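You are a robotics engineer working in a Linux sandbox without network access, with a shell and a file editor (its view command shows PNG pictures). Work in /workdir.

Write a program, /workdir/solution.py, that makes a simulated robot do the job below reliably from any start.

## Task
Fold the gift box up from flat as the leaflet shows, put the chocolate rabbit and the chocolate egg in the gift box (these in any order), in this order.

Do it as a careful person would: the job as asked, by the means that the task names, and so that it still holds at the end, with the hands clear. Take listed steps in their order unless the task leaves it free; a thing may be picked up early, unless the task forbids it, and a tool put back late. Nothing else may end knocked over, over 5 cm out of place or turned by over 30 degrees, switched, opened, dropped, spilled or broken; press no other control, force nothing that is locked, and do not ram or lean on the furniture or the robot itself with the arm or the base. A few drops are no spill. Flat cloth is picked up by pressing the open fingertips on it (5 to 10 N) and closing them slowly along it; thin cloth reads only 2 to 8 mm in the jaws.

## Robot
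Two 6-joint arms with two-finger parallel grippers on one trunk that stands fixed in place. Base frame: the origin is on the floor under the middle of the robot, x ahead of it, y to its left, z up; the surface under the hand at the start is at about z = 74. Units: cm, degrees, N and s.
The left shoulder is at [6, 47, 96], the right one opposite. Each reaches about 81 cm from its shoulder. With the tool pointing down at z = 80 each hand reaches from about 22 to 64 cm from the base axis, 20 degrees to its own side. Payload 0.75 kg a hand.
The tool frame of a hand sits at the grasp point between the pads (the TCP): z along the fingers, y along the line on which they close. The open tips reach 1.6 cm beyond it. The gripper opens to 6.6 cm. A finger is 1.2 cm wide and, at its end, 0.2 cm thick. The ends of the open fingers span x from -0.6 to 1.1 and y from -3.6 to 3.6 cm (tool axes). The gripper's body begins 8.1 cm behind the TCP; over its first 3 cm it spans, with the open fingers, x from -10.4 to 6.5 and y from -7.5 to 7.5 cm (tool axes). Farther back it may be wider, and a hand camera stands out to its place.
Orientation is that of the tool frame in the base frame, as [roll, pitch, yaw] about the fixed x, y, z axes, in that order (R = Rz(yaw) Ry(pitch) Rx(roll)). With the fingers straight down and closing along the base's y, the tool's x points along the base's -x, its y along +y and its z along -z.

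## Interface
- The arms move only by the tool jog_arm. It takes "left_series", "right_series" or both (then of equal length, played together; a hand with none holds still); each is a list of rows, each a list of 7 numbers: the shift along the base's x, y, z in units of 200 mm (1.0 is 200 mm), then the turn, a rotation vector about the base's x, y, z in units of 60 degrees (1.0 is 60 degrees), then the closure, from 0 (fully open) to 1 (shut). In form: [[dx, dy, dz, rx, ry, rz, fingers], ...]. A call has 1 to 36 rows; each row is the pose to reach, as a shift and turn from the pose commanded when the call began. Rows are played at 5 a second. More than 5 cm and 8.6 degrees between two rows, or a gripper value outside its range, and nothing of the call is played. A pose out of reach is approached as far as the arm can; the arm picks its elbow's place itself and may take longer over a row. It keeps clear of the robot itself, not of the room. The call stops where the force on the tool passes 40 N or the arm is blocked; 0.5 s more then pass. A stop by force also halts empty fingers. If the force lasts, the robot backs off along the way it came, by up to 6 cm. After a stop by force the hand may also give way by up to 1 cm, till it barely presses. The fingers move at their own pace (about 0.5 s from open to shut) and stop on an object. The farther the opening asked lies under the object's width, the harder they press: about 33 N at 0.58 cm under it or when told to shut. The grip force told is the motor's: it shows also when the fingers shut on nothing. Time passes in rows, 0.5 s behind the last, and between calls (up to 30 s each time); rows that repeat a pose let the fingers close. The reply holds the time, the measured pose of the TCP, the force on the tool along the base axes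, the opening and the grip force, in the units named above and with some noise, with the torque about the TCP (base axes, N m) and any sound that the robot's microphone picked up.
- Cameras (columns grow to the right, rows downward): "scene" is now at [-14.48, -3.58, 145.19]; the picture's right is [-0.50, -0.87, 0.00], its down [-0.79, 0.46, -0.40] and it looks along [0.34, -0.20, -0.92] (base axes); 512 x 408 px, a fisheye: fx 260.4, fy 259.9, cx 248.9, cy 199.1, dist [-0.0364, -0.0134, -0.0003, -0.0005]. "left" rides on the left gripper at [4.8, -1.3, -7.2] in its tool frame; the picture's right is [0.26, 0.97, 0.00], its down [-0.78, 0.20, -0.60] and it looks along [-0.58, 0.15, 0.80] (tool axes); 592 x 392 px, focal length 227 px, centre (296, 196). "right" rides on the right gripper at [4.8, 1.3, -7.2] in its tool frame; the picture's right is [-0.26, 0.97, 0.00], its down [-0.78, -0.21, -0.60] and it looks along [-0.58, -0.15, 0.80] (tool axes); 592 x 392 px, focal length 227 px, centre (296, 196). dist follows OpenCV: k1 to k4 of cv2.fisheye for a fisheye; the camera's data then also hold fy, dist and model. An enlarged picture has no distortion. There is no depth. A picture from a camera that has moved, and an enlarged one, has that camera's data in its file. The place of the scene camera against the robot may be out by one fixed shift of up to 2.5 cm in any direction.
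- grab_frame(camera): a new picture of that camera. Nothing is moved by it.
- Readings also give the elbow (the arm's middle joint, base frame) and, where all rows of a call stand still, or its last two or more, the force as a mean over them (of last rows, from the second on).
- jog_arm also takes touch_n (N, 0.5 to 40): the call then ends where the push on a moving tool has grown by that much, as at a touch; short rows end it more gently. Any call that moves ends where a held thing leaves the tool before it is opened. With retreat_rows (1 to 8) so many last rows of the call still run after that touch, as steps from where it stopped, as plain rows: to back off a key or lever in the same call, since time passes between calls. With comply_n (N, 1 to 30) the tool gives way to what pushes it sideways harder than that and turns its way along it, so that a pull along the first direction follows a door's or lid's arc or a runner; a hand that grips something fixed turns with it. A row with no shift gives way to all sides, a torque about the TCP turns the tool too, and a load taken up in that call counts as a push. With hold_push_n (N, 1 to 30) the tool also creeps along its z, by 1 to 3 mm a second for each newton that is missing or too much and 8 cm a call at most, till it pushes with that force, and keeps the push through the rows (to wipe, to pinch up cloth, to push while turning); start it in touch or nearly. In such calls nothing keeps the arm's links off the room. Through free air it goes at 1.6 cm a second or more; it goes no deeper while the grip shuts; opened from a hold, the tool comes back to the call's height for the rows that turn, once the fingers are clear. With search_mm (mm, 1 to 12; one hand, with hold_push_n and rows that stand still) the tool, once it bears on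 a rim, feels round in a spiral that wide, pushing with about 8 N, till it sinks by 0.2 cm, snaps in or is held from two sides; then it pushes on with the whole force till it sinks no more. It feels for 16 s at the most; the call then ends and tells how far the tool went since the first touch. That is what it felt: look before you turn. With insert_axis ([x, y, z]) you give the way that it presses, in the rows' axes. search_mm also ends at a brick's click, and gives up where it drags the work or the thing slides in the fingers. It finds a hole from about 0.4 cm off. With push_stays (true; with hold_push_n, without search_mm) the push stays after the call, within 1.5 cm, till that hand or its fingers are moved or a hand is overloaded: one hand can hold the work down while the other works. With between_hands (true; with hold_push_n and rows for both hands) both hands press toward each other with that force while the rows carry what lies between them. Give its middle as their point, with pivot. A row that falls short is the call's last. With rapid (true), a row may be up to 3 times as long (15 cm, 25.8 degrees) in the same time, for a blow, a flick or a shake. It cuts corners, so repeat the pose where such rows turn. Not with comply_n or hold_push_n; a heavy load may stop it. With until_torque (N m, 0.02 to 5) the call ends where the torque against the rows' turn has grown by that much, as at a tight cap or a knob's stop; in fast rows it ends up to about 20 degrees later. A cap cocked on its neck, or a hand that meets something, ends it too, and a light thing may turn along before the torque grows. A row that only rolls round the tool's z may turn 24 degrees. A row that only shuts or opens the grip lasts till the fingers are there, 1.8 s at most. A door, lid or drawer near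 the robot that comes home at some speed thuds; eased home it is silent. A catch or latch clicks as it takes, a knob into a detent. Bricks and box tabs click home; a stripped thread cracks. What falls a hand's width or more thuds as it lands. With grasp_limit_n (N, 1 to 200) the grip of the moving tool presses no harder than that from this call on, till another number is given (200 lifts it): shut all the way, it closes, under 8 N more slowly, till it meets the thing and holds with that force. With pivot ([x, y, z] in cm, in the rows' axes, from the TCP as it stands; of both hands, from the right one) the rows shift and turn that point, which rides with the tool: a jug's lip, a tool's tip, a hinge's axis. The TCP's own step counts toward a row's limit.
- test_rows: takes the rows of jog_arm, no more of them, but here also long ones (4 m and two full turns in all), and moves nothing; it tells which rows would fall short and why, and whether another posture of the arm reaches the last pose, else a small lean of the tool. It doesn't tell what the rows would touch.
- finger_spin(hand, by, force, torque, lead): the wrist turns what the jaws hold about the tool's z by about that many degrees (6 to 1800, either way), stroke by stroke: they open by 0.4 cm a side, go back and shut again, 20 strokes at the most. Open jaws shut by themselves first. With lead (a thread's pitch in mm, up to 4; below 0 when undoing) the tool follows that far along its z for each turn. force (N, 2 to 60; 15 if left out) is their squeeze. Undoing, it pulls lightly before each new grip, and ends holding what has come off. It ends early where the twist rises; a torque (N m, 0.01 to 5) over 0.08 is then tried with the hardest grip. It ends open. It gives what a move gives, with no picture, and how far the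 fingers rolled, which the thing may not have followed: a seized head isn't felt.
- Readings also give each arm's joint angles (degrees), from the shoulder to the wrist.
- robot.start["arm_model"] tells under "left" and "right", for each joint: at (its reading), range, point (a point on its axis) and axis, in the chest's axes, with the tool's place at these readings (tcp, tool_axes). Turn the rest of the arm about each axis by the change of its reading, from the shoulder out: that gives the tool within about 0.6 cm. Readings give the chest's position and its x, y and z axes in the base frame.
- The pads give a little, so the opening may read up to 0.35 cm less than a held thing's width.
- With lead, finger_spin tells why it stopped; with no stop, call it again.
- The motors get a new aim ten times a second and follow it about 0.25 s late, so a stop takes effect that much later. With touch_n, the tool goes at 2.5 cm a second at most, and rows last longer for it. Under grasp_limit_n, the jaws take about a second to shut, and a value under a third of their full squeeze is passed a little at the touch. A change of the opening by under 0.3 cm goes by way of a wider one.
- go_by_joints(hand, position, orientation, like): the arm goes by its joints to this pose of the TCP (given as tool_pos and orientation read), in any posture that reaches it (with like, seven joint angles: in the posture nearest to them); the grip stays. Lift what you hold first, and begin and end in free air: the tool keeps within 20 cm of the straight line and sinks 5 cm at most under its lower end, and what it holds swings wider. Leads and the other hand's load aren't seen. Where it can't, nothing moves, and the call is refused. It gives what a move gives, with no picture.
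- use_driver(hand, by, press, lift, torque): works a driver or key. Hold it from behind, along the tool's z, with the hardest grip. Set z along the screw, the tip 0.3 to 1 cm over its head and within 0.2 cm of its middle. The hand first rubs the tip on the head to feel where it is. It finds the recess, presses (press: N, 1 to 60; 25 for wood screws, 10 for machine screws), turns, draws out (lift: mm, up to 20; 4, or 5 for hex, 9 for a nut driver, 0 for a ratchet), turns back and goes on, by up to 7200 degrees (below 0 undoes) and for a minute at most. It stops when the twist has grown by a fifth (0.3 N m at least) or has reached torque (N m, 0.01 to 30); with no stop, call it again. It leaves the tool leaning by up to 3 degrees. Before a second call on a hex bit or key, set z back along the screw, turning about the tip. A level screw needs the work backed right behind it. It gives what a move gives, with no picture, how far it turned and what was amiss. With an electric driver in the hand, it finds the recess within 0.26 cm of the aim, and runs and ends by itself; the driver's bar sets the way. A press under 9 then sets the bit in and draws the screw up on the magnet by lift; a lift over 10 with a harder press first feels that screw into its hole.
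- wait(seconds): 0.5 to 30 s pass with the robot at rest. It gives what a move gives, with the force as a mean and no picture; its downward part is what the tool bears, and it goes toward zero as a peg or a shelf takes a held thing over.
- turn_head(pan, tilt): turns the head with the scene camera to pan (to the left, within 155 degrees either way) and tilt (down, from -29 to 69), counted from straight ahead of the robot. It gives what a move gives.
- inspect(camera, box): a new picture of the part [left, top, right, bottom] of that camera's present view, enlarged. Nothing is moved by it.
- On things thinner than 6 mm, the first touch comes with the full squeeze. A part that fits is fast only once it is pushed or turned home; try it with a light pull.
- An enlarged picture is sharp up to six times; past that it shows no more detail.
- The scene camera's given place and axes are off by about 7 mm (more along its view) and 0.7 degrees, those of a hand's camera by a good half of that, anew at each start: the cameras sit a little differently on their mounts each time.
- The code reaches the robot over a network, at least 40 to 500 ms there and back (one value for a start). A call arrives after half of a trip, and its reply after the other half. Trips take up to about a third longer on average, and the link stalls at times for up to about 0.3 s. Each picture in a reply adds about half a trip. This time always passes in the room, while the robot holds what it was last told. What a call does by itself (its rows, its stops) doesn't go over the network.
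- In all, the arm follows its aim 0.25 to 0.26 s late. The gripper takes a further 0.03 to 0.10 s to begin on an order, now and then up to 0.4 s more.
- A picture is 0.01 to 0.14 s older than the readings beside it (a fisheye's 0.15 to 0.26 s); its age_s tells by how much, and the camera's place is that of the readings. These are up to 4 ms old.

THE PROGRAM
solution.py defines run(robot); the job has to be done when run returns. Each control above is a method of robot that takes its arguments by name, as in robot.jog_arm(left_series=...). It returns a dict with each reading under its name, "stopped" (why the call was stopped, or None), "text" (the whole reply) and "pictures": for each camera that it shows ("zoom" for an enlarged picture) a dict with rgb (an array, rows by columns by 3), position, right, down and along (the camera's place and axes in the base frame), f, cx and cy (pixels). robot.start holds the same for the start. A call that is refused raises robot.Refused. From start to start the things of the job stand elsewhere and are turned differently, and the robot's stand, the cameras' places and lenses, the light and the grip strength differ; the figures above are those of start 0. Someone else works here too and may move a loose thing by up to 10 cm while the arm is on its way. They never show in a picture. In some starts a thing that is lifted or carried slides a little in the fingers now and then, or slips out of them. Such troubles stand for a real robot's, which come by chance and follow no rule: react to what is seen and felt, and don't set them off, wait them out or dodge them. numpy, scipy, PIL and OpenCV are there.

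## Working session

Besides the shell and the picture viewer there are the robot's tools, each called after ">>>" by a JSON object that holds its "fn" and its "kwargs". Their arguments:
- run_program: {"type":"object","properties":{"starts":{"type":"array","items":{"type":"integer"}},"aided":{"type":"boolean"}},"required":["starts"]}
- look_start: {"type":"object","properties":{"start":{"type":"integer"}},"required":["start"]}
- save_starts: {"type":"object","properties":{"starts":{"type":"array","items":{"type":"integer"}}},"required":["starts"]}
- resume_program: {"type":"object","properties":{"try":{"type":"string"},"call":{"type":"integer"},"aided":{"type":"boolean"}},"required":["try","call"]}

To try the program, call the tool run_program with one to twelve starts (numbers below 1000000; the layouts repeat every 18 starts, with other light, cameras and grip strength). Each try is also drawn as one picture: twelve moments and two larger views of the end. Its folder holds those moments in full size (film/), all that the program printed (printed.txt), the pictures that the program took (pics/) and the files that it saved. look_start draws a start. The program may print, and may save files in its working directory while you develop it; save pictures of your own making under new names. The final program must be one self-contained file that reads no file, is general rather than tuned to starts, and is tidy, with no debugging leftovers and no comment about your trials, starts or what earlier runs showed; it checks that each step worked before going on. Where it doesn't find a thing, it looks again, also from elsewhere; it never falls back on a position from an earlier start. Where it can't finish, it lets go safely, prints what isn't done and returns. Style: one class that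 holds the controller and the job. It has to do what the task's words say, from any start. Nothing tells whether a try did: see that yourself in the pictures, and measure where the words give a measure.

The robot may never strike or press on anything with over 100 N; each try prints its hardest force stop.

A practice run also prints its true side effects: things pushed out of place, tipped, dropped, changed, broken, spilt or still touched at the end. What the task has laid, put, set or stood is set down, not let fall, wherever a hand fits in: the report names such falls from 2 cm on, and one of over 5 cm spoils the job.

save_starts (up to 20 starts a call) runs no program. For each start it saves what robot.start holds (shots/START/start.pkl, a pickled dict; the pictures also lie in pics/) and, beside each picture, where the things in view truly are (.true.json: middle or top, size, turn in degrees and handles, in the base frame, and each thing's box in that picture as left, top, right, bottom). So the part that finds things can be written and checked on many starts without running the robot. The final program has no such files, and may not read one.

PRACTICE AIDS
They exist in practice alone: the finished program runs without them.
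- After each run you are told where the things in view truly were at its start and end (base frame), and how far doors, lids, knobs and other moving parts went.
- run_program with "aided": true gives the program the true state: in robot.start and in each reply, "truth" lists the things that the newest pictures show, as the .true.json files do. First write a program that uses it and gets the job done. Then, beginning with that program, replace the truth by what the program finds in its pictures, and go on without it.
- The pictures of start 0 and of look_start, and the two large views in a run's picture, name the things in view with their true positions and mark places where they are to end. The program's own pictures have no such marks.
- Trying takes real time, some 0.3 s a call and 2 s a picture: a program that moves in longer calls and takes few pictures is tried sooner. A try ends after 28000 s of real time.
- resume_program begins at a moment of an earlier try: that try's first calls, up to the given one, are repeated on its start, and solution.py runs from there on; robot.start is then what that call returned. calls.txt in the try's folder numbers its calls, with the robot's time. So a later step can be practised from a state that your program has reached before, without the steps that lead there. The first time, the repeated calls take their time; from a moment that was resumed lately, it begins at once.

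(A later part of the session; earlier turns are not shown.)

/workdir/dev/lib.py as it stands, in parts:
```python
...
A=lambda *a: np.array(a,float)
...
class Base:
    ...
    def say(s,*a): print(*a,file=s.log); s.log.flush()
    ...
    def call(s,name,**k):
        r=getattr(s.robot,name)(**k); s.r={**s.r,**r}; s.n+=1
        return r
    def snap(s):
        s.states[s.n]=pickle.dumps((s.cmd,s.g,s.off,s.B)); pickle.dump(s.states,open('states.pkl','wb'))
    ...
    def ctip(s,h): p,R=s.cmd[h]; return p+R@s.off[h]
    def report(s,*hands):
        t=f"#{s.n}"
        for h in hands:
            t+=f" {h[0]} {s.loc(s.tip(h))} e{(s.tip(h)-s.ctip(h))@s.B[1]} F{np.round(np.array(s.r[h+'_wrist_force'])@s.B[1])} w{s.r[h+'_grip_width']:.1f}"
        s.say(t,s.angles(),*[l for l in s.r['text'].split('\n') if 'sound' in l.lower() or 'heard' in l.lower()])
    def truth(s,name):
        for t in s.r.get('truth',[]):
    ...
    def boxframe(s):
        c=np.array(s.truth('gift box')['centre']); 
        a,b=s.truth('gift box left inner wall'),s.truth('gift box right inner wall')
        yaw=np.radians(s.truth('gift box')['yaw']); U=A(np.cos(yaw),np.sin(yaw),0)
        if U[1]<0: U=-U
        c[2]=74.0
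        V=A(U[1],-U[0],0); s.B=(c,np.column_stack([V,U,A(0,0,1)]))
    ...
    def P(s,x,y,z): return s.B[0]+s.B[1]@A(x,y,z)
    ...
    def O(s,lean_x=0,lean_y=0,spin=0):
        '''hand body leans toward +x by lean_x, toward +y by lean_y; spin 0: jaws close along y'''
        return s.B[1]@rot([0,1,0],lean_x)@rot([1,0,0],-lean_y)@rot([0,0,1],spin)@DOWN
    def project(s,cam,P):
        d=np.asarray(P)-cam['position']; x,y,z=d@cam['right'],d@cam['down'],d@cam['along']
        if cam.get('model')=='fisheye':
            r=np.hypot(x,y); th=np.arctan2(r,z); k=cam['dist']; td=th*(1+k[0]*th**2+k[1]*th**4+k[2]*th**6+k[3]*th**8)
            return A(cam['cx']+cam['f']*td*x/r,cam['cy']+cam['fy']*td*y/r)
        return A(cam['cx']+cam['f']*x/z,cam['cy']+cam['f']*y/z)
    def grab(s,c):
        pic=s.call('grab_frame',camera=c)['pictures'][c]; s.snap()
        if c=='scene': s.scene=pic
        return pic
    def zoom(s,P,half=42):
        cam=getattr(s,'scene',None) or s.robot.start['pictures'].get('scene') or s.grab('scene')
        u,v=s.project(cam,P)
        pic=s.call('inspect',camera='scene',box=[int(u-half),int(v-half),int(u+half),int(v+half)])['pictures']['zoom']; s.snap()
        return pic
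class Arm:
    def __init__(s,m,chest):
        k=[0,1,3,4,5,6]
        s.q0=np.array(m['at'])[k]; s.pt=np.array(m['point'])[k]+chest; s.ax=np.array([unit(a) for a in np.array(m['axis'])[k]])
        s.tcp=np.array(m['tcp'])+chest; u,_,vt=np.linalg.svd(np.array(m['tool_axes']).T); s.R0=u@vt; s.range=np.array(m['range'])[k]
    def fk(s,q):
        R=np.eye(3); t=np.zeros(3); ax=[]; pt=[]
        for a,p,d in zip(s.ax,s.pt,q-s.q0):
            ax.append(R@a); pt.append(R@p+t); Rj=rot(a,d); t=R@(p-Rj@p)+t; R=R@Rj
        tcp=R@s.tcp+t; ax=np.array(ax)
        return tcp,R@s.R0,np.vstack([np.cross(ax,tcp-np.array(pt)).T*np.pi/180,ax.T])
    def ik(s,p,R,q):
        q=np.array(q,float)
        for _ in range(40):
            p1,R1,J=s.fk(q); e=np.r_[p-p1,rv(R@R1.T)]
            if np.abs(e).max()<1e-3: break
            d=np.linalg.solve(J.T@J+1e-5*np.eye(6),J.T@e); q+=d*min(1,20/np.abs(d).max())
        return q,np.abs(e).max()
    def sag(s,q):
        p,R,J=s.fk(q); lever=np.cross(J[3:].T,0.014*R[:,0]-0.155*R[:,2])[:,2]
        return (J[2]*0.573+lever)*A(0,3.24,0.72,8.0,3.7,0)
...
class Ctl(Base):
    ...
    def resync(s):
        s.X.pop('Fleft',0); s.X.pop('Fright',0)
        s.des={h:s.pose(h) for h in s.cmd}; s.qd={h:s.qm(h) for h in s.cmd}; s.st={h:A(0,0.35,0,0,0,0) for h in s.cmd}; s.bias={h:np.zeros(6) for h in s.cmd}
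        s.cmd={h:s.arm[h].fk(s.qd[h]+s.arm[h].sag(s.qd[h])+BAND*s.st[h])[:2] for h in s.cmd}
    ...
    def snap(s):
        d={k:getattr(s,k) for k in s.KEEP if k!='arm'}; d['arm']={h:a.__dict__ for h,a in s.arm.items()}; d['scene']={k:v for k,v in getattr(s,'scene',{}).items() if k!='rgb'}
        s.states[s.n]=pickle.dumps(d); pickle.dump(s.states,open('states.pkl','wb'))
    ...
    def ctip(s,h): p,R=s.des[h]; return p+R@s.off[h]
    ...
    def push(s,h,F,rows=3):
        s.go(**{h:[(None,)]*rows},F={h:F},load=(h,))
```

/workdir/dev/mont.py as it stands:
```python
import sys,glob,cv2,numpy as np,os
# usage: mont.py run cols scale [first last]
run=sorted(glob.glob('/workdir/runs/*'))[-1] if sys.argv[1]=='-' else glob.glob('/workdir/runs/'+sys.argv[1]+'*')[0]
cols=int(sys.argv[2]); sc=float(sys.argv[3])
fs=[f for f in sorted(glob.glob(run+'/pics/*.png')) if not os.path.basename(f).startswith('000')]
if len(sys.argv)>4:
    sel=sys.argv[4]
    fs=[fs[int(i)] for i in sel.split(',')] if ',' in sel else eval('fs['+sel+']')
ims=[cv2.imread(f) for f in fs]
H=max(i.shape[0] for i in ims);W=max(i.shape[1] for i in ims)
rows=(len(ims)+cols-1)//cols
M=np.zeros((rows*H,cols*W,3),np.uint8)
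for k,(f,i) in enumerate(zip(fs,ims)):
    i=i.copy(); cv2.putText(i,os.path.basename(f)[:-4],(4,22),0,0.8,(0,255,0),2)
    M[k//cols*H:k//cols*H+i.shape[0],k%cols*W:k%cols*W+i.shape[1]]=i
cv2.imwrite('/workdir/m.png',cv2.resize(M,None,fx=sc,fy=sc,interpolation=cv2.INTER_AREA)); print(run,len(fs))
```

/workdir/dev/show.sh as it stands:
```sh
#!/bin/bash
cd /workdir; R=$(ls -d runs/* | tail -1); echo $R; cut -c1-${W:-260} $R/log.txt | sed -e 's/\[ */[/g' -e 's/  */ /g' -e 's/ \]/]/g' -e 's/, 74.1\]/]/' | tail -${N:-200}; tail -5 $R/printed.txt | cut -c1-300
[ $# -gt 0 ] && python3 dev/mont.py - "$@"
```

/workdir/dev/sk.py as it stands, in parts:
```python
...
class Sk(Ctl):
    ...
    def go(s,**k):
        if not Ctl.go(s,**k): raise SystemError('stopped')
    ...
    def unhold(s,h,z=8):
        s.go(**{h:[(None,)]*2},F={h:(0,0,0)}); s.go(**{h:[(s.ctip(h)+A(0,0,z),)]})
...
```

View /workdir/start0/pics/000_scene.png

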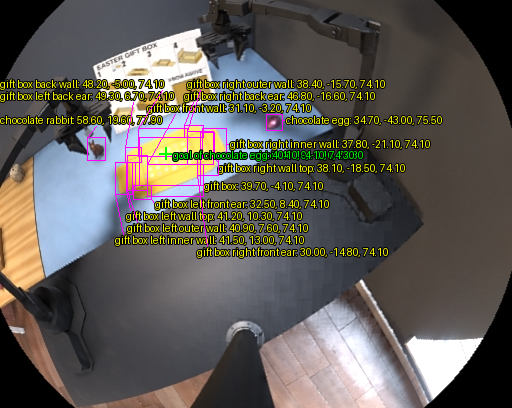

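```bash
cd /workdir; cat > dev/e7.py <<'E'
def run(robot):
    s=Sk(robot,('041',219)); s.resync(); s.boxframe(); P=s.P; O=s.O
    try:
        s.say(s.r['text'][:600]); s.zoom(P(0,9,3),30)
        s.g['left']=0.8
        s.go(left=[(None,None,1)]*4); s.say(s.r['text'][-400:])
        s.zoom(P(0,9,3),30)
        s.go(left=[(None,None,0.55)]*3); s.go(left=[(s.ctip('left')+A(0,0,8),)])
        s.zoom(P(0,9,3),30)
        s.go(left=[(P(0,4,12),)]); s.grab('left')
    except SystemError as e: s.say('ERR',e)
E
cat dev/lib.py dev/sk.py dev/e7.py > solution.py
```

```text
(no output)
```

>>> {"fn": "resume_program", "kwargs": {"try": "041_start0", "call": 219, "aided": true}}

```text
start 0: the program ran to its end; ended at 426 s after 8 calls; force stops 0; side effects: favour right inner is still touched; picture: runs/042_start0/film.png
truly, at the start (base frame, cm): gift box middle [39.7, -4.1, 74.1], turned -96.0 degrees; chocolate rabbit middle [58.6, 19.6, 77.9], turned 77.0 degrees; gift box inside top [40.1, -4.1, 74.3], turned -96.0 degrees; chocolate egg middle [34.7, -43.0, 75.5], turned 110.0 degrees; gift box left front ear middle [32.5, 8.4, 74.1], turned to 0.0 degrees (shut 90.0, open 0.0); gift box left wall top middle [41.2, 10.3, 74.1], turned to 0.0 degrees (shut 90.0, open 0.0); gift box left outer wall middle [40.9, 7.6, 74.1], turned to 0.0 degrees (shut 90.0, open 0.0); gift box left inner wall middle [41.5, 13.0, 74.1], turned to 0.0 degrees (shut 90.0, open 0.0); gift box right inner wall middle [37.8, -21.1, 74.1], turned to 0.0 degrees (shut 90.0, open 0.0); gift box right wall top middle [38.1, -18.5, 74.1], turned to 0.0 degrees (shut 90.0, open 0.0); gift box front wall middle [31.1, -3.2, 74.1], turned to 0.0 degrees (shut 90.0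, open 0.0); gift box right back ear middle [46.8, -16.6, 74.1], turned to 0.0 degrees (shut 90.0, open 0.0); gift box left back ear middle [49.3, 6.7, 74.1], turned to 0.0 degrees (shut 90.0, open 0.0); gift box right outer wall middle [38.4, -15.7, 74.1], turned to 0.0 degrees (shut 90.0, open 0.0); gift box right front ear middle [30.0, -14.8, 74.1], turned to 0.0 degrees (shut 90.0, open 0.0); gift box back wall middle [48.2, -5.0, 74.1], turned to -0.0 degrees (shut 90.0, open 0.0)
truly, at the end (base frame, cm): gift box middle [37.8, 4.2, 74.1], turned -88.0 degrees; chocolate rabbit middle [58.6, 19.6, 77.9], turned 77.0 degrees; gift box inside top [38.2, 4.2, 74.3], turned -88.0 degrees; chocolate egg middle [34.7, -43.0, 75.5], turned 110.0 degrees; gift box right inner wall middle [38.1, -2.8, 78.9], turned to 11.1 degrees (shut 90.0, open 0.0); gift box right wall top middle [38.2, -5.4, 79.0], turned to 89.5 degrees (shut 90.0, open 0.0); gift box right outer wall middle [38.2, -5.5, 76.5], turned to 82.0 degrees (shut 90.0, open 0.0); gift box left inner wall middle [37.4, 13.9, 79.4], turned to 48.3 degrees (shut 90.0, open 0.0); gift box front wall middle [31.4, 3.9, 76.6], turned to 84.0 degrees (shut 90.0, open 0.0); gift box back wall middle [44.2, 4.5, 76.6], turned to 84.0 degrees (shut 90.0, open 0.0); gift box left wall top middle [37.3, 16.3, 78.3], turned to 59.9 degrees (shut 90.0, open 0.0); gift box left back ear middle [41.1, 13.6, 76.7], turned to 84.4 degrees (shut 90.0, open 0.0); gift box left front ear middle [33.7, 13.3, 76.7], turned to 83.3 degrees (shut 90.0, open 0.0); gift box left outer wall middle [37.4, 15.0, 76.1], turned to 52.5 degrees (shut 90.0, open 0.0); leaflet middle [69.3, -11.6, 87.3], turned -99.0 degrees
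truly, parts that move: gift box left front ear turns from 90 (shut) to 0 (open) degrees: 0 at the start, 0 to 132.3 on the way, 83.3 at the end; gift box left wall top turns from 90 (shut) to 0 (open) degrees: 0 at the start, 0 to 87 on the way, 59.9 at the end; gift box left outer wall turns from 90 (shut) to 0 (open) degrees: 0 at the start, 0 to 93.8 on the way, 52.5 at the end; gift box left inner wall turns from 90 (shut) to 0 (open) degrees: 0 at the start, 0 to 87.4 on the way, 48.3 at the end; gift box right inner wall turns from 90 (shut) to 0 (open) degrees: 0 at the start, 0 to 18.1 on the way, 11.1 at the end; gift box right wall top turns from 90 (shut) to 0 (open) degrees: 0 at the start, 0 to 114.5 on the way, 89.5 at the end; gift box front wall turns from 90 (shut) to 0 (open) degrees: 0 at the start, 0 to 84.2 on the way, 84 at the end; gift box right back ear turns from 90 (shut) to 0 (open) degrees: 0 at the start, 0 to 122.5 on the way, 88.4 at the end
```

```bash
cd /workdir; W=700 N=32 dev/show.sh 2 0.9
```

```text
runs/042_start0
clock: 415.6
left_tool_pos: [37.52, 12.89, 78.5]
left_orientation: [-173.6, 0.9, -176.8]
left_wrist_force: [-11.7, 12.2, 3.5]
left_moment: [-0.44, -0.26, 0.05]
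left_grip_width: 1.54
left_finger_force: 15.7
left_joint angles: [45.8, 33.7, 0.0, 96.4, 5.0, 44.7, 45.4]
left_elbow: [21.11, 31.4, 117.74]
right_tool_pos: [38.0, -3.27, 80.71]
right_orientation: [159.8, -0.2, -178.0]
right_wrist_force: [0.1, 1.4, -0.5]
right_moment: [-0.09, -0.04, 0.03]
right_grip_width: 0.01
right_finger_force: 22.3
right_joint angles: [48.8, 39.3, 0.0, 82.9, 19.8, 44.7, 34.2]
right_elbow: [21.46, -29.44, 115.53]
left
#221 l [-0.2 8.5 2.9] e[0. 0. -0.] F[-10. 11. 3.] w1.5 box[37.8, 4.2, 74.5]-88.0,2 BW=84 FW=84 LBE=89 LFE=89 LIW=83 LOW=89 LWT=83 RBE=89 RFE=89 RIW=11 ROW=84 RWT=90
 [0.07, 0.88, 0.66]
right_moment: [0.06, -0.11, -0.06]
right_grip_width: 0.01
right_finger_force: 22.8
right_joint angles: [48.8, 39.3, 0.0, 82.8, 19.8, 44.7, 34.2]
right_elbow: [21.46, -29.44, 115.53]
left joints allow a turn about the tool's z of: [220.0, -130.0]
chest position: [0.0, 0.02, 96.0]
chest axes: [[1.0, 0.0, 0.0001], [0.0, 1.0, 0.0], [-0.0001, 0.0, 1.0]]
head pan, tilt: [-30.0, 66.6]
#223 l [-0.2 8.5 2.9] e[0. -0. 0.] F[-5. 5. -1.] w3.0 box[37.8, 4.2]-88.0,0 LIW=69 LOW=86 LWT=74 ROW=82
#224 l [-0.2 8.6 10.6] e[-0. 0.1 -0.4] F[0. 1. -9.] w3.0 LBE=84 LFE=83 LIW=48 LOW=52 LWT=60
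#226 l [-0.1 4.1 11.7] e[-0.1 0.1 -0.3] F[-11. 14. -1.] w3.0 
/workdir/runs/042_start0 4
```

View /workdir/m.png

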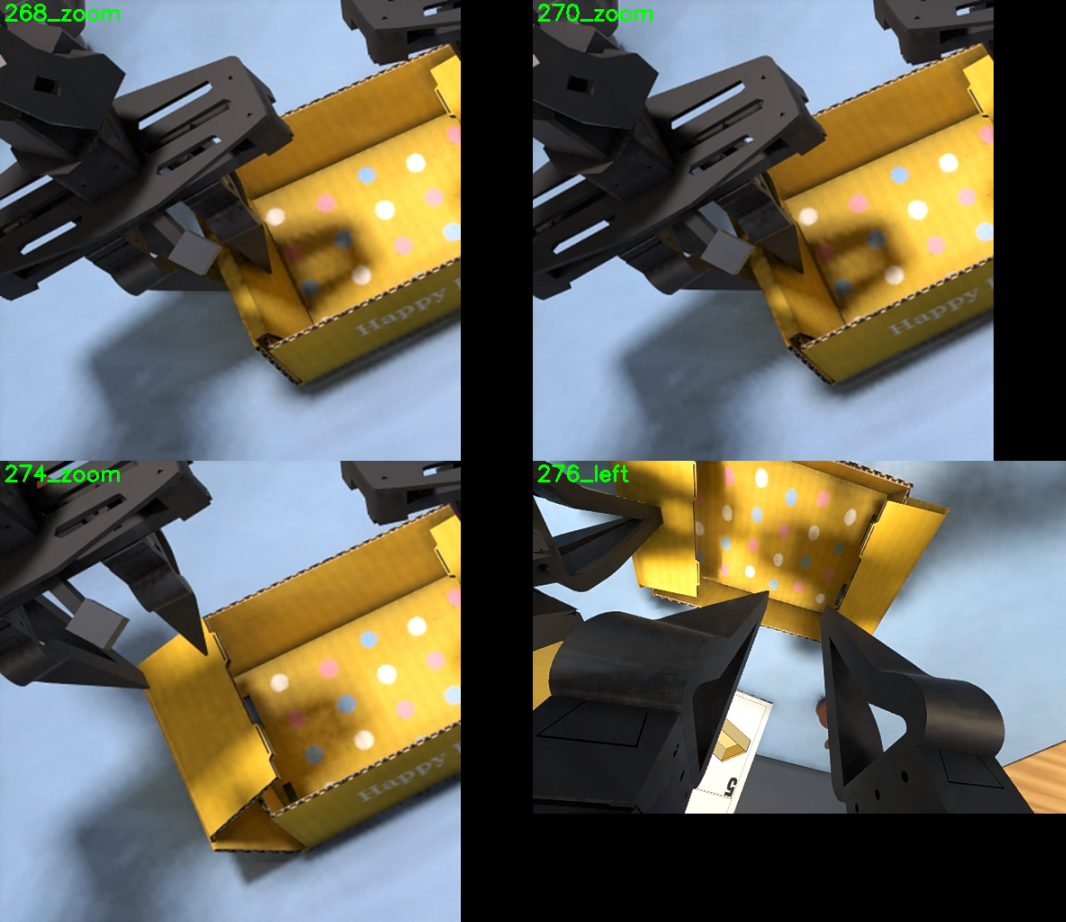

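```bash
cd /workdir; cat > dev/e7.py <<'E'
def run(robot):
    s=Sk(robot,('041',219)); s.resync(); s.boxframe(); P=s.P; O=s.O
    try:
        s.g['left']=0.8
        s.go(left=[(None,None,0.62)]*2)
        for z in (2.0,1.2):
            s.go(step=0.5,left=[(P(0,8.6,z),O(0,0,0),0.62)],dwell=1)
            s.go(left=[(None,None,1)]*5); s.say(s.r['left_finger_force'],s.r['text'][-200:].split('\n')[-2:],[k for k in s.r if 'ound' in k])
            s.zoom(P(0,9,3),30)
            s.go(left=[(None,None,0.62)]*3)
        s.go(left=[(None,None,0.55)]*3); s.go(left=[(s.ctip('left')+A(0,0,8),)])
        s.zoom(P(0,9,3),30)
        s.go(left=[(P(0,4,12),)]); s.grab('left')
    except SystemError as e: s.say('ERR',e)
E
cat dev/lib.py dev/sk.py dev/e7.py > solution.py
```

```text
(no output)
```

>>> {"fn": "resume_program", "kwargs": {"try": "041_start0", "call": 219, "aided": true}}

```text
start 0: the program ran to its end; ended at 438 s after 14 calls; force stops 0; side effects: favour right inner is still touched; picture: runs/043_start0/film.png
truly, at the start (base frame, cm): gift box middle [39.7, -4.1, 74.1], turned -96.0 degrees; chocolate rabbit middle [58.6, 19.6, 77.9], turned 77.0 degrees; gift box inside top [40.1, -4.1, 74.3], turned -96.0 degrees; chocolate egg middle [34.7, -43.0, 75.5], turned 110.0 degrees; gift box left front ear middle [32.5, 8.4, 74.1], turned to 0.0 degrees (shut 90.0, open 0.0); gift box left wall top middle [41.2, 10.3, 74.1], turned to 0.0 degrees (shut 90.0, open 0.0); gift box left outer wall middle [40.9, 7.6, 74.1], turned to 0.0 degrees (shut 90.0, open 0.0); gift box left inner wall middle [41.5, 13.0, 74.1], turned to 0.0 degrees (shut 90.0, open 0.0); gift box right inner wall middle [37.8, -21.1, 74.1], turned to 0.0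 degrees (shut 90.0, open 0.0); gift box right wall top middle [38.1, -18.5, 74.1], turned to 0.0 degrees (shut 90.0, open 0.0); gift box front wall middle [31.1, -3.2, 74.1], turned to 0.0 degrees (shut 90.0, open 0.0); gift box right back ear middle [46.8, -16.6, 74.1], turned to 0.0 degrees (shut 90.0, open 0.0); gift box left back ear middle [49.3, 6.7, 74.1], turned to 0.0 degrees (shut 90.0, open 0.0); gift box right outer wall middle [38.4, -15.7, 74.1], turned to 0.0 degrees (shut 90.0, open 0.0); gift box right front ear middle [30.0, -14.8, 74.1], turned to 0.0 degrees (shut 90.0, open 0.0); gift box back wall middle [48.2, -5.0, 74.1], turned to -0.0 degrees (shut 90.0, open 0.0)
truly, at the end (base frame, cm): gift box middle [37.8, 3.6, 74.1], turned -88.0 degrees; chocolate rabbit middle [58.6, 19.6, 77.9], turned 77.0 degrees; gift box inside top [38.2, 3.7, 74.3], turned -88.0 degrees; chocolate egg middle [34.7, -43.0, 75.5], turned 110.0 degrees; gift box right inner wall middle [38.0, -3.2, 78.9], turned to 10.9 degrees (shut 90.0, open 0.0); gift box right wall top middle [38.1, -5.9, 79.0], turned to 87.7 degrees (shut 90.0, open 0.0); gift box right outer wall middle [38.1, -6.0, 76.6], turned to 83.4 degrees (shut 90.0, open 0.0); gift box right back ear middle [41.8, -5.2, 76.7], turned to 89.3 degrees (shut 90.0, open 0.0); gift box left wall top middle [37.5, 12.7, 79.1], turned to 70.1 degrees (shut 90.0, open 0.0); gift box front wall middle [31.4, 3.4, 76.6], turned to 83.4 degrees (shut 90.0, open 0.0); gift box back wall middle [44.2, 3.9, 76.6], turned to 83.4 degrees (shut 90.0, open 0.0); gift box left inner wall middle [37.5, 12.2, 76.8], turned to 107.2 degrees (shut 90.0, open 0.0); gift box left outer wall middle [37.4, 13.0, 76.6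], turned to 89.6 degrees (shut 90.0, open 0.0); gift box left back ear middle [41.2, 12.8, 76.7], turned to 89.5 degrees (shut 90.0, open 0.0); gift box left front ear middle [33.7, 12.5, 76.7], turned to 89.5 degrees (shut 90.0, open 0.0); leaflet middle [69.3, -11.6, 87.3], turned -99.0 degrees
truly, parts that move: gift box left front ear turns from 90 (shut) to 0 (open) degrees: 0 at the start, 0 to 89.8 on the way, 89.5 at the end; gift box left wall top turns from 90 (shut) to 0 (open) degrees: 0 at the start, 0 to 86 on the way, 70.1 at the end; gift box left outer wall turns from 90 (shut) to 0 (open) degrees: 0 at the start, 0 to 90.3 on the way, 89.6 at the end; gift box left inner wall turns from 90 (shut) to 0 (open) degrees: 0 at the start, 0 to 114 on the way, 107.2 at the end; gift box right inner wall turns from 90 (shut) to 0 (open) degrees: 0 at the start, 0 to 11.5 on the way, 10.9 at the end; gift box right wall top turns from 90 (shut) to 0 (open) degrees: 0 at the start, 0 to 90.1 on the way, 87.7 at the end; gift box front wall turns from 90 (shut) to 0 (open) degrees: 0 at the start, 0 to 84.2 on the way, 83.4 at the end; gift box right back ear turns from 90 (shut) to 0 (open) degrees: 0 at the start, 0 to 91.5 on the way, 89.3 at the end
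```

```bash
cd /workdir; W=400 N=32 dev/show.sh 2 0.9
```

```text
runs/043_start0
#220 l [-0.2 8.5 2.9] e[-0. -0.1 0.] F[-4. 2. -1.] w2.6 box[37.8, 4.2]-88.0,0 BW=84 FW=84 LBE=89 LFE=89 LIW=71 LOW=87 LWT=76 RBE=88 RIW=11 ROW=83 RWT=90
#221 l [0. 8.5 1.7] e[0. -0.1 -0.3] F[-11. 13. 4.] w2.6 LIW=73 LWT=86
#222 l [0.1 8.5 1.7] e[0.1 -0.1 -0.3] F[-9. 12. 5.] w0.8 box[37.8, 3.8]-88.0,0 LIW=114 LOW=90 LWT=66 RBE=92 RWT=87
33.4 ['chest axes: [[1.0, 0.0, 0.0001], [0.0, 1.0, 0.0], [-0.0001, 0.0, 1.0]]', 'head pan, tilt: [-30.0, 66.6]'] []
#224 l [0.1 8.5 1.7] e[0.1 -0.1 -0.3] F[6. -7. 1.] w2.5 LIW=94 LOW=88 LWT=71
#225 l [0.2 8.4 1.] e[0.2 -0.2 -0.2] F[3. -3. 5.] w2.5 box[37.8, 3.9]-88.0,0 LIW=89 LWT=77
#226 l [0.2 8.4 0.9] e[0.2 -0.2 -0.3] F[-2. -0. 7.] w0.8 box[37.8, 3.6]-88.0,0 LIW=110 LOW=90 LWT=70 RBE=90
33.3 ['chest axes: [[1.0, 0.0, 0.0001], [0.0, 1.0, 0.0], [-0.0001, 0.0, 1.0]]', 'head pan, tilt: [-30.0, 66.6]'] []
#228 l [0.2 8.4 0.9] e[0.2 -0.2 -0.3] F[5. -7. 1.] w2.5 LIW=108
#229 l [0.2 8.3 0.9] e[0.2 -0.3 -0.3] F[7. -7. 0.] w3.0 
#230 l [-0.1 8.6 8.7] e[-0.1 -0. -0.5] F[-1. 1. -10.] w3.0 
#232 l [0.1 4.3 11.5] e[0.1 0.3 -0.5] F[-12. 17. 0.] w3.0 
/workdir/runs/043_start0 4
```

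View /workdir/m.png

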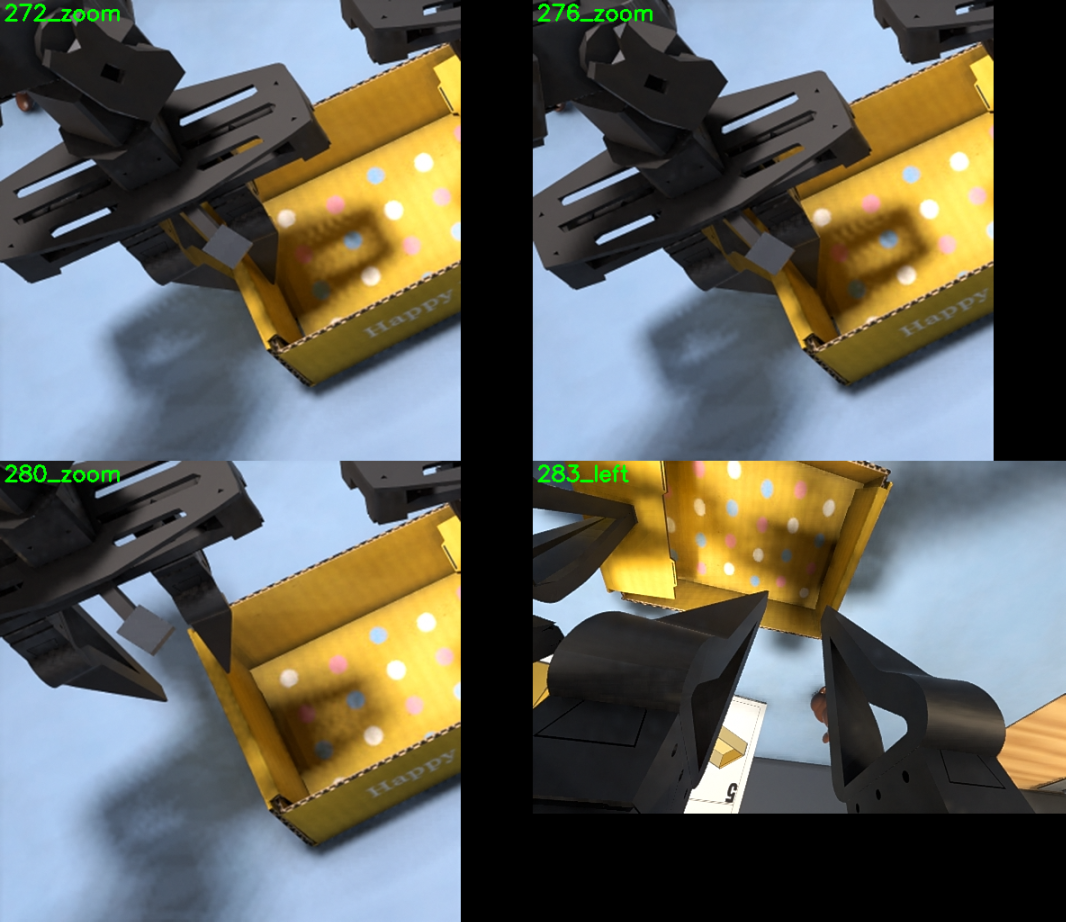

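```bash
cd /workdir; python3 - <<'E'
import re
t=open('dev/lib.py').read()
t=t.replace("""*[l for l in s.r['text'].split('\\n') if 'sound' in l.lower() or 'heard' in l.lower()])""","""*[l[:160] for l in s.r['text'].split('\\n') if not l.startswith(('left','right','chest','head','clock','truth','stopped')) and l.strip()])""")
open('dev/lib.py','w').write(t)
E
cat > dev/e7.py <<'E'
def run(robot):
    s=Sk(robot,('043',225)); s.boxframe(); P=s.P; O=s.O
    try:
        s.go(left=[(None,None,1)]*5); s.say(s.r['text']); s.say(list(s.r))
        s.go(left=[(None,None,0.55)]*3); s.go(left=[(s.ctip('left')+A(0,0,8),)]); s.boxframe()
        s.go(left=[(P(0,8.8,7),None,1),(P(0,8.8,5.6),)]); s.go(step=0.3,left=[(P(0,8.8,4.9),)]); s.push('left',(0,0,-6),3); s.push('left',(0,0,-12),3)
        s.zoom(P(0,9,3),30)
        s.unhold('left',8)
        s.zoom(P(0,9,3),30)
    except SystemError as e: s.say('ERR',e)
E
cat dev/lib.py dev/sk.py dev/e7.py > solution.py; cat runs/043_start0/calls.txt | tail -16
```

```text
218 413.9 s jog_arm
219 415.6 s jog_arm
220 417.9 s jog_arm
221 419.5 s jog_arm
222 421.9 s jog_arm
223 422.2 s inspect
224 425.0 s jog_arm
225 426.5 s jog_arm
226 428.7 s jog_arm
227 429.1 s inspect
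228 431.5 s jog_arm
229 433.6 s jog_arm
230 435.4 s jog_arm
231 435.8 s inspect
232 437.6 s jog_arm
233 438.0 s grab_frame
```

>>> {"fn": "resume_program", "kwargs": {"try": "043_start0", "call": 225, "aided": true}}

```text
start 0: the program ran to its end; ended at 443 s after 11 calls; force stops 0; side effects: favour right inner is still touched; picture: runs/044_start0/film.png
truly, at the start (base frame, cm): gift box middle [39.7, -4.1, 74.1], turned -96.0 degrees; chocolate rabbit middle [58.6, 19.6, 77.9], turned 77.0 degrees; gift box inside top [40.1, -4.1, 74.3], turned -96.0 degrees; chocolate egg middle [34.7, -43.0, 75.5], turned 110.0 degrees; gift box left front ear middle [32.5, 8.4, 74.1], turned to 0.0 degrees (shut 90.0, open 0.0); gift box left wall top middle [41.2, 10.3, 74.1], turned to 0.0 degrees (shut 90.0, open 0.0); gift box left outer wall middle [40.9, 7.6, 74.1], turned to 0.0 degrees (shut 90.0, open 0.0); gift box left inner wall middle [41.5, 13.0, 74.1], turned to 0.0 degrees (shut 90.0, open 0.0); gift box right inner wall middle [37.8, -21.1, 74.1], turned to 0.0 degrees (shut 90.0, open 0.0); gift box right wall top middle [38.1, -18.5, 74.1], turned to 0.0 degrees (shut 90.0, open 0.0); gift box front wall middle [31.1, -3.2, 74.1], turned to 0.0 degrees (shut 90.0, open 0.0); gift box right back ear middle [46.8, -16.6, 74.1], turned to 0.0 degrees (shut 90.0, open 0.0); gift box left back ear middle [49.3, 6.7, 74.1], turned to 0.0 degrees (shut 90.0, open 0.0); gift box right outer wall middle [38.4, -15.7, 74.1], turned to 0.0 degrees (shut 90.0, open 0.0); gift box right front ear middle [30.0, -14.8, 74.1], turned to 0.0 degrees (shut 90.0, open 0.0); gift box back wall middle [48.2, -5.0, 74.1], turned to -0.0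 degrees (shut 90.0, open 0.0)
truly, at the end (base frame, cm): gift box middle [37.8, 3.6, 74.1], turned -88.0 degrees; chocolate rabbit middle [58.6, 19.6, 77.9], turned 77.0 degrees; gift box inside top [38.2, 3.6, 74.3], turned -88.0 degrees; chocolate egg middle [34.7, -43.0, 75.5], turned 110.0 degrees; gift box right inner wall middle [38.1, -3.2, 78.9], turned to 10.5 degrees (shut 90.0, open 0.0); gift box right wall top middle [38.1, -5.9, 79.0], turned to 88.1 degrees (shut 90.0, open 0.0); gift box right outer wall middle [38.1, -6.0, 76.6], turned to 83.1 degrees (shut 90.0, open 0.0); gift box right back ear middle [41.9, -5.3, 76.7], turned to 88.3 degrees (shut 90.0, open 0.0); gift box left wall top middle [37.5, 12.6, 79.1], turned to 70.3 degrees (shut 90.0, open 0.0); gift box front wall middle [31.4, 3.4, 76.6], turned to 83.5 degrees (shut 90.0, open 0.0); gift box back wall middle [44.2, 3.9, 76.6], turned to 83.5 degrees (shut 90.0, open 0.0); gift box left inner wall middle [37.5, 12.2, 76.8], turned to 106.8 degrees (shut 90.0, open 0.0); gift box left outer wall middle [37.5, 13.0, 76.6], turned to 89.6 degrees (shut 90.0, open 0.0); gift box left back ear middle [41.2, 12.8, 76.7], turned to 89.5 degrees (shut 90.0, open 0.0); gift box left front ear middle [33.7, 12.5, 76.7], turned to 89.5 degrees (shut 90.0, open 0.0); leaflet middle [69.3, -11.6, 87.3], turned -99.0 degrees
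truly, parts that move: gift box left front ear turns from 90 (shut) to 0 (open) degrees: 0 at the start, 0 to 90.9 on the way, 89.5 at the end; gift box left wall top turns from 90 (shut) to 0 (open) degrees: 0 at the start, 0 to 86 on the way, 70.3 at the end; gift box left outer wall turns from 90 (shut) to 0 (open) degrees: 0 at the start, 0 to 90.6 on the way, 89.6 at the end; gift box left inner wall turns from 90 (shut) to 0 (open) degrees: 0 at the start, 0 to 114 on the way, 106.8 at the end; gift box right inner wall turns from 90 (shut) to 0 (open) degrees: 0 at the start, 0 to 11.5 on the way, 10.5 at the end; gift box right wall top turns from 90 (shut) to 0 (open) degrees: 0 at the start, 0 to 90.1 on the way, 88.1 at the end; gift box front wall turns from 90 (shut) to 0 (open) degrees: 0 at the start, 0 to 84.2 on the way, 83.5 at the end; gift box right back ear turns from 90 (shut) to 0 (open) degrees: 0 at the start, 0 to 91.5 on the way, 88.3 at the end
```

```bash
cd /workdir; W=400 N=62 dev/show.sh 2 0.9
```

```text
runs/044_start0
#226 l [0.1 8.7 0.9] e[0.1 -0.2 -0.3] F[-1. 1. 7.] w0.8 box[37.8, 3.6]-88.0,0 BW=83 FW=83 LBE=90 LFE=90 LIW=110 LOW=90 LWT=70 RBE=90 RIW=11 ROW=84 RWT=87
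clock: 428.7
left_tool_pos: [37.89, 12.59, 76.54]
left_orientation: [179.7, 0.1, -177.9]
left_wrist_force: [-0.8, 1.1, 6.7]
left_mean force: [0.05, 0.23, 6.68]
left_moment: [-0.14, -0.17, 0.1]
left_grip_width: 0.84
left_finger_force: 33.3
left_joint angles: [47.3, 39.4, 0.0, 89.5, -0.3, 51.3, 49.5]
left_elbow: [22.01, 29.5, 115.44]
right_tool_pos: [38.02, -3.25, 80.78]
right_orientation: [159.8, -0.2, -178.1]
right_wrist_force: [-0.6, 0.6, 0.6]
right_mean force: [0.31, 0.32, 0.43]
right_moment: [0.08, 0.04, -0.04]
right_grip_width: 0.01
right_finger_force: 22.5
right_joint angles: [48.7, 39.3, 0.0, 82.8, 19.9, 44.8, 34.2]
right_elbow: [21.46, -29.54, 115.63]
left joints allow a turn about the tool's z of: [220.0, -120.0]
chest position: [-0.01, 0.02, 96.0]
chest axes: [[1.0, 0.0, 0.0001], [0.0, 1.0, 0.0], [-0.0001, 0.0, 1.0]]
head pan, tilt: [-30.0, 66.6]
['stopped', 'text', 'clock', 'left_tool_pos', 'left_orientation', 'left_wrist_force', 'left_moment', 'left_grip_width', 'left_finger_force', 'left_joint angles', 'left_elbow', 'right_tool_pos', 'right_orientation', 'right_wrist_force', 'right_moment', 'right_grip_width', 'right_finger_force', 'right_joint angles', 'right_elbow', "left joints allow a turn about the tool's z of", 'chest position', '
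#227 l [0.2 8.7 0.9] e[0.1 -0.2 -0.3] F[6. -7. 0.] w3.0 LIW=108
#228 l [-0.2 9. 8.7] e[-0.2 0.1 -0.5] F[-2. -0. -9.] w3.0 
#229 l [0. 9. 5.3] e[0. 0.2 -0.3] F[4. -2. 6.] w0.0 
#230 l [0. 8.8 5.2] e[0. 0. 0.3] F[2. -2. 19.] w0.0 
#231 l [0.1 8.8 5.2] e[0.1 0. 0.3] F[5. -7. 25.] w0.0 
#232 l [0.1 8.8 5.2] e[0.1 0. 0.3] F[-2. -0. 29.] w0.0 
#234 l [0.1 8.8 5.2] e[0.1 0. 0.3] F[0. -1. 18.] w0.0 
#235 l [-0. 8.9 12.4] e[-0. 0.1 -0.5] F[1. 0. -10.] w0.0 
/workdir/runs/044_start0 2
```

```bash
cd /workdir; cat > dev/e7.py <<'E'
def run(robot):
    s=Sk(robot,('044',235)); s.boxframe(); P=s.P; O=s.O
    try:
        s.go(left=[(P(0,22,12),)])
        s.unhold('right',6); s.boxframe()
        s.go(right=[(P(0,-8,13),O(0,-20,-90),0)])
        s.go(right=[(P(0,-4,10),O(0,-20,90),0)] if 0 else [(P(0,0,9),O(0,-10,-90),0)])
        c=s.grab('right')
        for x in (-3,3):
            u,v=s.project(c,P(x,8.5,1)); s.call('inspect',camera='right',box=[int(u-50),int(v-40),int(u+50),int(v+40)])
        s.zoom(P(0,9,3),22)
    except SystemError as e: s.say('ERR',e)
E
cat dev/lib.py dev/sk.py dev/e7.py > solution.py; cat runs/044_start0/calls.txt | tail -3
```

```text
234 440.6 s jog_arm
235 442.4 s jog_arm
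236 442.8 s inspect
```

>>> {"fn": "resume_program", "kwargs": {"try": "044_start0", "call": 235, "aided": true}}

```text
start 0: the program crashed; ended at 455 s after 7 calls; force stops 0; side effects: none; picture: runs/045_start0/film.png
truly, at the start (base frame, cm): gift box middle [39.7, -4.1, 74.1], turned -96.0 degrees; chocolate rabbit middle [58.6, 19.6, 77.9], turned 77.0 degrees; gift box inside top [40.1, -4.1, 74.3], turned -96.0 degrees; chocolate egg middle [34.7, -43.0, 75.5], turned 110.0 degrees; gift box left front ear middle [32.5, 8.4, 74.1], turned to 0.0 degrees (shut 90.0, open 0.0); gift box left wall top middle [41.2, 10.3, 74.1], turned to 0.0 degrees (shut 90.0, open 0.0); gift box left outer wall middle [40.9, 7.6, 74.1], turned to 0.0 degrees (shut 90.0, open 0.0); gift box left inner wall middle [41.5, 13.0, 74.1], turned to 0.0 degrees (shut 90.0, open 0.0); gift box right inner wall middle [37.8, -21.1, 74.1], turned to 0.0 degrees (shut 90.0, open 0.0); gift box right wall top middle [38.1, -18.5, 74.1], turned to 0.0 degrees (shut 90.0, open 0.0); gift box front wall middle [31.1, -3.2, 74.1], turned to 0.0 degrees (shut 90.0, open 0.0); gift box right back ear middle [46.8, -16.6, 74.1], turned to 0.0 degrees (shut 90.0, open 0.0); gift box left back ear middle [49.3, 6.7, 74.1], turned to 0.0 degrees (shut 90.0, open 0.0); gift box right outer wall middle [38.4, -15.7, 74.1], turned to 0.0 degrees (shut 90.0, open 0.0); gift box right front ear middle [30.0, -14.8, 74.1], turned to 0.0 degrees (shut 90.0, open 0.0); gift box back wall middle [48.2, -5.0, 74.1], turned to -0.0 degrees (shut 90.0, open 0.0)
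truly, at the end (base frame, cm): gift box middle [37.7, 7.2, 74.1], turned -88.0 degrees; chocolate rabbit middle [58.6, 19.6, 77.9], turned 77.0 degrees; gift box inside top [38.1, 7.2, 74.3], turned -88.0 degrees; chocolate egg middle [34.7, -43.0, 75.5], turned 110.0 degrees; gift box back wall middle [44.1, 7.4, 76.6], turned to 83.4 degrees (shut 90.0, open 0.0); gift box front wall middle [31.3, 7.0, 76.6], turned to 83.4 degrees (shut 90.0, open 0.0); gift box left wall top middle [37.4, 16.2, 79.1], turned to 70.3 degrees (shut 90.0, open 0.0); gift box right inner wall middle [38.1, -4.1, 80.6], turned to 6.0 degrees (shut 90.0, open 0.0); gift box left inner wall middle [37.4, 15.8, 76.8], turned to 106.4 degrees (shut 90.0, open 0.0); gift box right back ear middle [41.8, -1.8, 76.7], turned to 86.8 degrees (shut 90.0, open 0.0); gift box right front ear middle [34.3, -2.1, 76.7], turned to 86.6 degrees (shut 90.0, open 0.0); gift box left outer wall middle [37.4, 16.5, 76.6], turned to 89.5 degrees (shut 90.0, open 0.0); gift box right outer wall middle [38.1, -3.7, 76.0], turned to 49.0 degrees (shut 90.0, open 0.0); gift box right wall top middle [38.2, -5.2, 78.1], turned to 59.1 degrees (shut 90.0, open 0.0); leaflet middle [69.3, -11.6, 87.3], turned -99.0 degrees
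truly, parts that move: gift box left front ear turns from 90 (shut) to 0 (open) degrees: 0 at the start, 0 to 0 on the way, 0 at the end; gift box left wall top turns from 90 (shut) to 0 (open) degrees: 0 at the start, 0 to 77.2 on the way, 70.3 at the end; gift box left outer wall turns from 90 (shut) to 0 (open) degrees: 0 at the start, 0 to 90.6 on the way, 89.5 at the end; gift box left inner wall turns from 90 (shut) to 0 (open) degrees: 0 at the start, 0 to 110.1 on the way, 106.4 at the end; gift box right inner wall turns from 90 (shut) to 0 (open) degrees: 0 at the start, 0 to 11.3 on the way, 6 at the end; gift box right wall top turns from 90 (shut) to 0 (open) degrees: 0 at the start, 0 to 88.1 on the way, 59.1 at the end; gift box front wall turns from 90 (shut) to 0 (open) degrees: 0 at the start, 0 to 83.5 on the way, 83.4 at the end; gift box right back ear turns from 90 (shut) to 0 (open) degrees: 0 at the start, 0 to 86.8 on the way, 86.8 at the end
Traceback (most recent call last):
  File "solution.py", line 355, in run
    u,v=s.project(c,P(x,8.5,1)); s.call('inspect',camera='right',box=[int(u-50),int(v-40),int(u+50),int(v+40)])
                                 ~~~~~~^^^^^^^^^^^^^^^^^^^^^^^^^^^^^^^^^^^^^^^^^^^^^^^^^^^^^^^^^^^^^^^^^^^^^^^^
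  File "solution.py", line 23, in call
    r=getattr(s.robot,name)(**k); s.r={**s.r,**r}; s.n+=1
Refused: -32 is not a number from 0 to 392
```

```bash
cd /workdir; W=400 N=62 dev/show.sh 2 0.9
```

```text
runs/045_start0
#236 l [-0. 22. 11.6] e[-0. -0. -0.4] F[14. -11. -3.] w0.0 box[37.8, 3.6]-88.0,0 BW=83 FW=83 LBE=90 LIW=107 LOW=90 LWT=70 RIW=10 ROW=83 RWT=88
#237 r [-0.3 -6.3 5.3] e[0. -0. 0.1] F[0. -0. 0.] w0.0 
#238 r [-0.2 -6.3 11.3] e[0.1 0. 0.1] F[-3. -2. -9.] w0.0 box[37.7, 7.2]-88.0,0 RIW=6 ROW=49 RWT=59
#239 r [0. -8. 13.] e[0. -0. -0.] F[-14. -17. -1.] w6.6 
#240 r [-0.1 0.1 9.2] e[-0.1 0.1 0.2] F[-18. -27. 0.] w6.6 
    return self._answer()
           ~~~~~~~~~~~~^^
Refused: -32 is not a number from 0 to 392
/workdir/runs/045_start0 1
```

View /workdir/m.png

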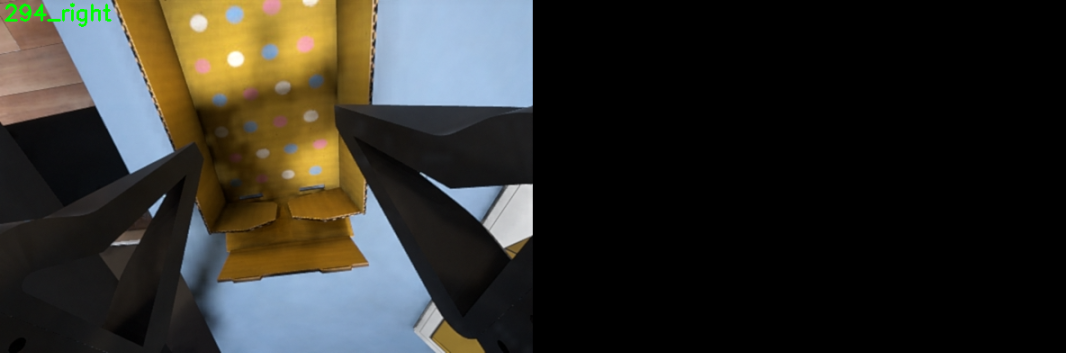

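```bash
cd /workdir; python3 - <<'E'
t=open('dev/lib.py').read()
t=t.replace("class Arm:","""    def hz(s,h,c,P,half=45):
        u,v=s.project(c,P); u=np.clip(u,half,592-half); v=np.clip(v,half*0.7,392-half*0.7)
        pic=s.call('inspect',camera=h,box=[int(u-half),int(v-half*0.7),int(u+half),int(v+half*0.7)])['pictures']['zoom']; s.snap(); return pic
class Arm:""")
open('dev/lib.py','w').write(t)
E
cat > dev/e7.py <<'E'
def run(robot):
    s=Sk(robot,('045',239)); s.boxframe(); P=s.P; O=s.O
    try:
        s.go(right=[(P(0,-22,13),)])
        s.go(left=[(P(0,14,12),O(0,10,90),0),(P(0,3,7),O(0,-5,90),0)])
        c=s.grab('left')
        for x in (-3,3): s.hz('left',c,P(x,8.5,1))
        s.zoom(P(0,9,3),22)
    except SystemError as e: s.say('ERR',e)
E
cat dev/lib.py dev/sk.py dev/e7.py > solution.py; cat runs/045_start0/calls.txt | tail -3
```

```text
239 451.9 s jog_arm
240 453.8 s jog_arm
241 454.1 s grab_frame
```

>>> {"fn": "resume_program", "kwargs": {"try": "045_start0", "call": 239, "aided": true}}

```text
start 0: the program ran to its end; ended at 462 s after 6 calls; force stops 0; side effects: none; picture: runs/046_start0/film.png
truly, at the start (base frame, cm): gift box middle [39.7, -4.1, 74.1], turned -96.0 degrees; chocolate rabbit middle [58.6, 19.6, 77.9], turned 77.0 degrees; gift box inside top [40.1, -4.1, 74.3], turned -96.0 degrees; chocolate egg middle [34.7, -43.0, 75.5], turned 110.0 degrees; gift box left front ear middle [32.5, 8.4, 74.1], turned to 0.0 degrees (shut 90.0, open 0.0); gift box left wall top middle [41.2, 10.3, 74.1], turned to 0.0 degrees (shut 90.0, open 0.0); gift box left outer wall middle [40.9, 7.6, 74.1], turned to 0.0 degrees (shut 90.0, open 0.0); gift box left inner wall middle [41.5, 13.0, 74.1], turned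 to 0.0 degrees (shut 90.0, open 0.0); gift box right inner wall middle [37.8, -21.1, 74.1], turned to 0.0 degrees (shut 90.0, open 0.0); gift box right wall top middle [38.1, -18.5, 74.1], turned to 0.0 degrees (shut 90.0, open 0.0); gift box front wall middle [31.1, -3.2, 74.1], turned to 0.0 degrees (shut 90.0, open 0.0); gift box right back ear middle [46.8, -16.6, 74.1], turned to 0.0 degrees (shut 90.0, open 0.0); gift box left back ear middle [49.3, 6.7, 74.1], turned to 0.0 degrees (shut 90.0, open 0.0); gift box right outer wall middle [38.4, -15.7, 74.1], turned to 0.0 degrees (shut 90.0, open 0.0); gift box right front ear middle [30.0, -14.8, 74.1], turned to 0.0 degrees (shut 90.0, open 0.0); gift box back wall middle [48.2, -5.0, 74.1], turned to -0.0 degrees (shut 90.0, open 0.0)
truly, at the end (base frame, cm): gift box middle [37.7, 7.2, 74.1], turned -88.0 degrees; chocolate rabbit middle [58.6, 19.6, 77.9], turned 77.0 degrees; gift box inside top [38.1, 7.2, 74.3], turned -88.0 degrees; chocolate egg middle [34.7, -43.0, 75.5], turned 110.0 degrees; gift box left wall top middle [37.4, 16.2, 79.1], turned to 70.3 degrees (shut 90.0, open 0.0); gift box left inner wall middle [37.4, 15.8, 76.8], turned to 106.4 degrees (shut 90.0, open 0.0); gift box left outer wall middle [37.4, 16.5, 76.6], turned to 89.5 degrees (shut 90.0, open 0.0); gift box left back ear middle [41.1, 16.4, 76.7], turned to 89.5 degrees (shut 90.0, open 0.0); gift box back wall middle [44.1, 7.4, 76.6], turned to 83.4 degrees (shut 90.0, open 0.0); gift box left front ear middle [33.7, 16.1, 76.7], turned to 89.5 degrees (shut 90.0, open 0.0); gift box front wall middle [31.3, 7.0, 76.6], turned to 83.4 degrees (shut 90.0, open 0.0); gift box right inner wall middle [38.1, -4.1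, 80.6], turned to 6.0 degrees (shut 90.0, open 0.0); gift box right wall top middle [38.2, -5.2, 78.1], turned to 59.1 degrees (shut 90.0, open 0.0); gift box right outer wall middle [38.1, -3.7, 76.0], turned to 49.0 degrees (shut 90.0, open 0.0); leaflet middle [69.3, -11.6, 87.3], turned -99.0 degrees
truly, parts that move: gift box left front ear turns from 90 (shut) to 0 (open) degrees: 0 at the start, 0 to 89.5 on the way, 89.5 at the end; gift box left wall top turns from 90 (shut) to 0 (open) degrees: 0 at the start, 0 to 70.3 on the way, 70.3 at the end; gift box left outer wall turns from 90 (shut) to 0 (open) degrees: 0 at the start, 0 to 89.6 on the way, 89.5 at the end; gift box left inner wall turns from 90 (shut) to 0 (open) degrees: 0 at the start, 0 to 106.8 on the way, 106.4 at the end; gift box right inner wall turns from 90 (shut) to 0 (open) degrees: 0 at the start, 0 to 10.6 on the way, 6 at the end; gift box right wall top turns from 90 (shut) to 0 (open) degrees: 0 at the start, 0 to 88.1 on the way, 59.1 at the end; gift box front wall turns from 90 (shut) to 0 (open) degrees: 0 at the start, 0 to 83.4 on the way, 83.4 at the end; gift box right back ear turns from 90 (shut) to 0 (open) degrees: 0 at the start, 0 to 88.3 on the way, 86.8 at the end
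```

```bash
cd /workdir; W=400 N=62 dev/show.sh 2 1
```

```text
runs/046_start0
#240 r [-0.1 -21.8 13.4] e[-0.1 0.2 0.4] F[15. 11. -3.] w6.6 box[37.7, 7.2]-88.0,0 BW=83 FW=83 LBE=90 LFE=90 LIW=106 LOW=90 LWT=70 RBE=87 RIW=6 ROW=49 RWT=59
#241 l [0.1 3.1 6.5] e[0.1 0.1 -0.5] F[-12. 15. 1.] w6.6 
/workdir/runs/046_start0 4
```

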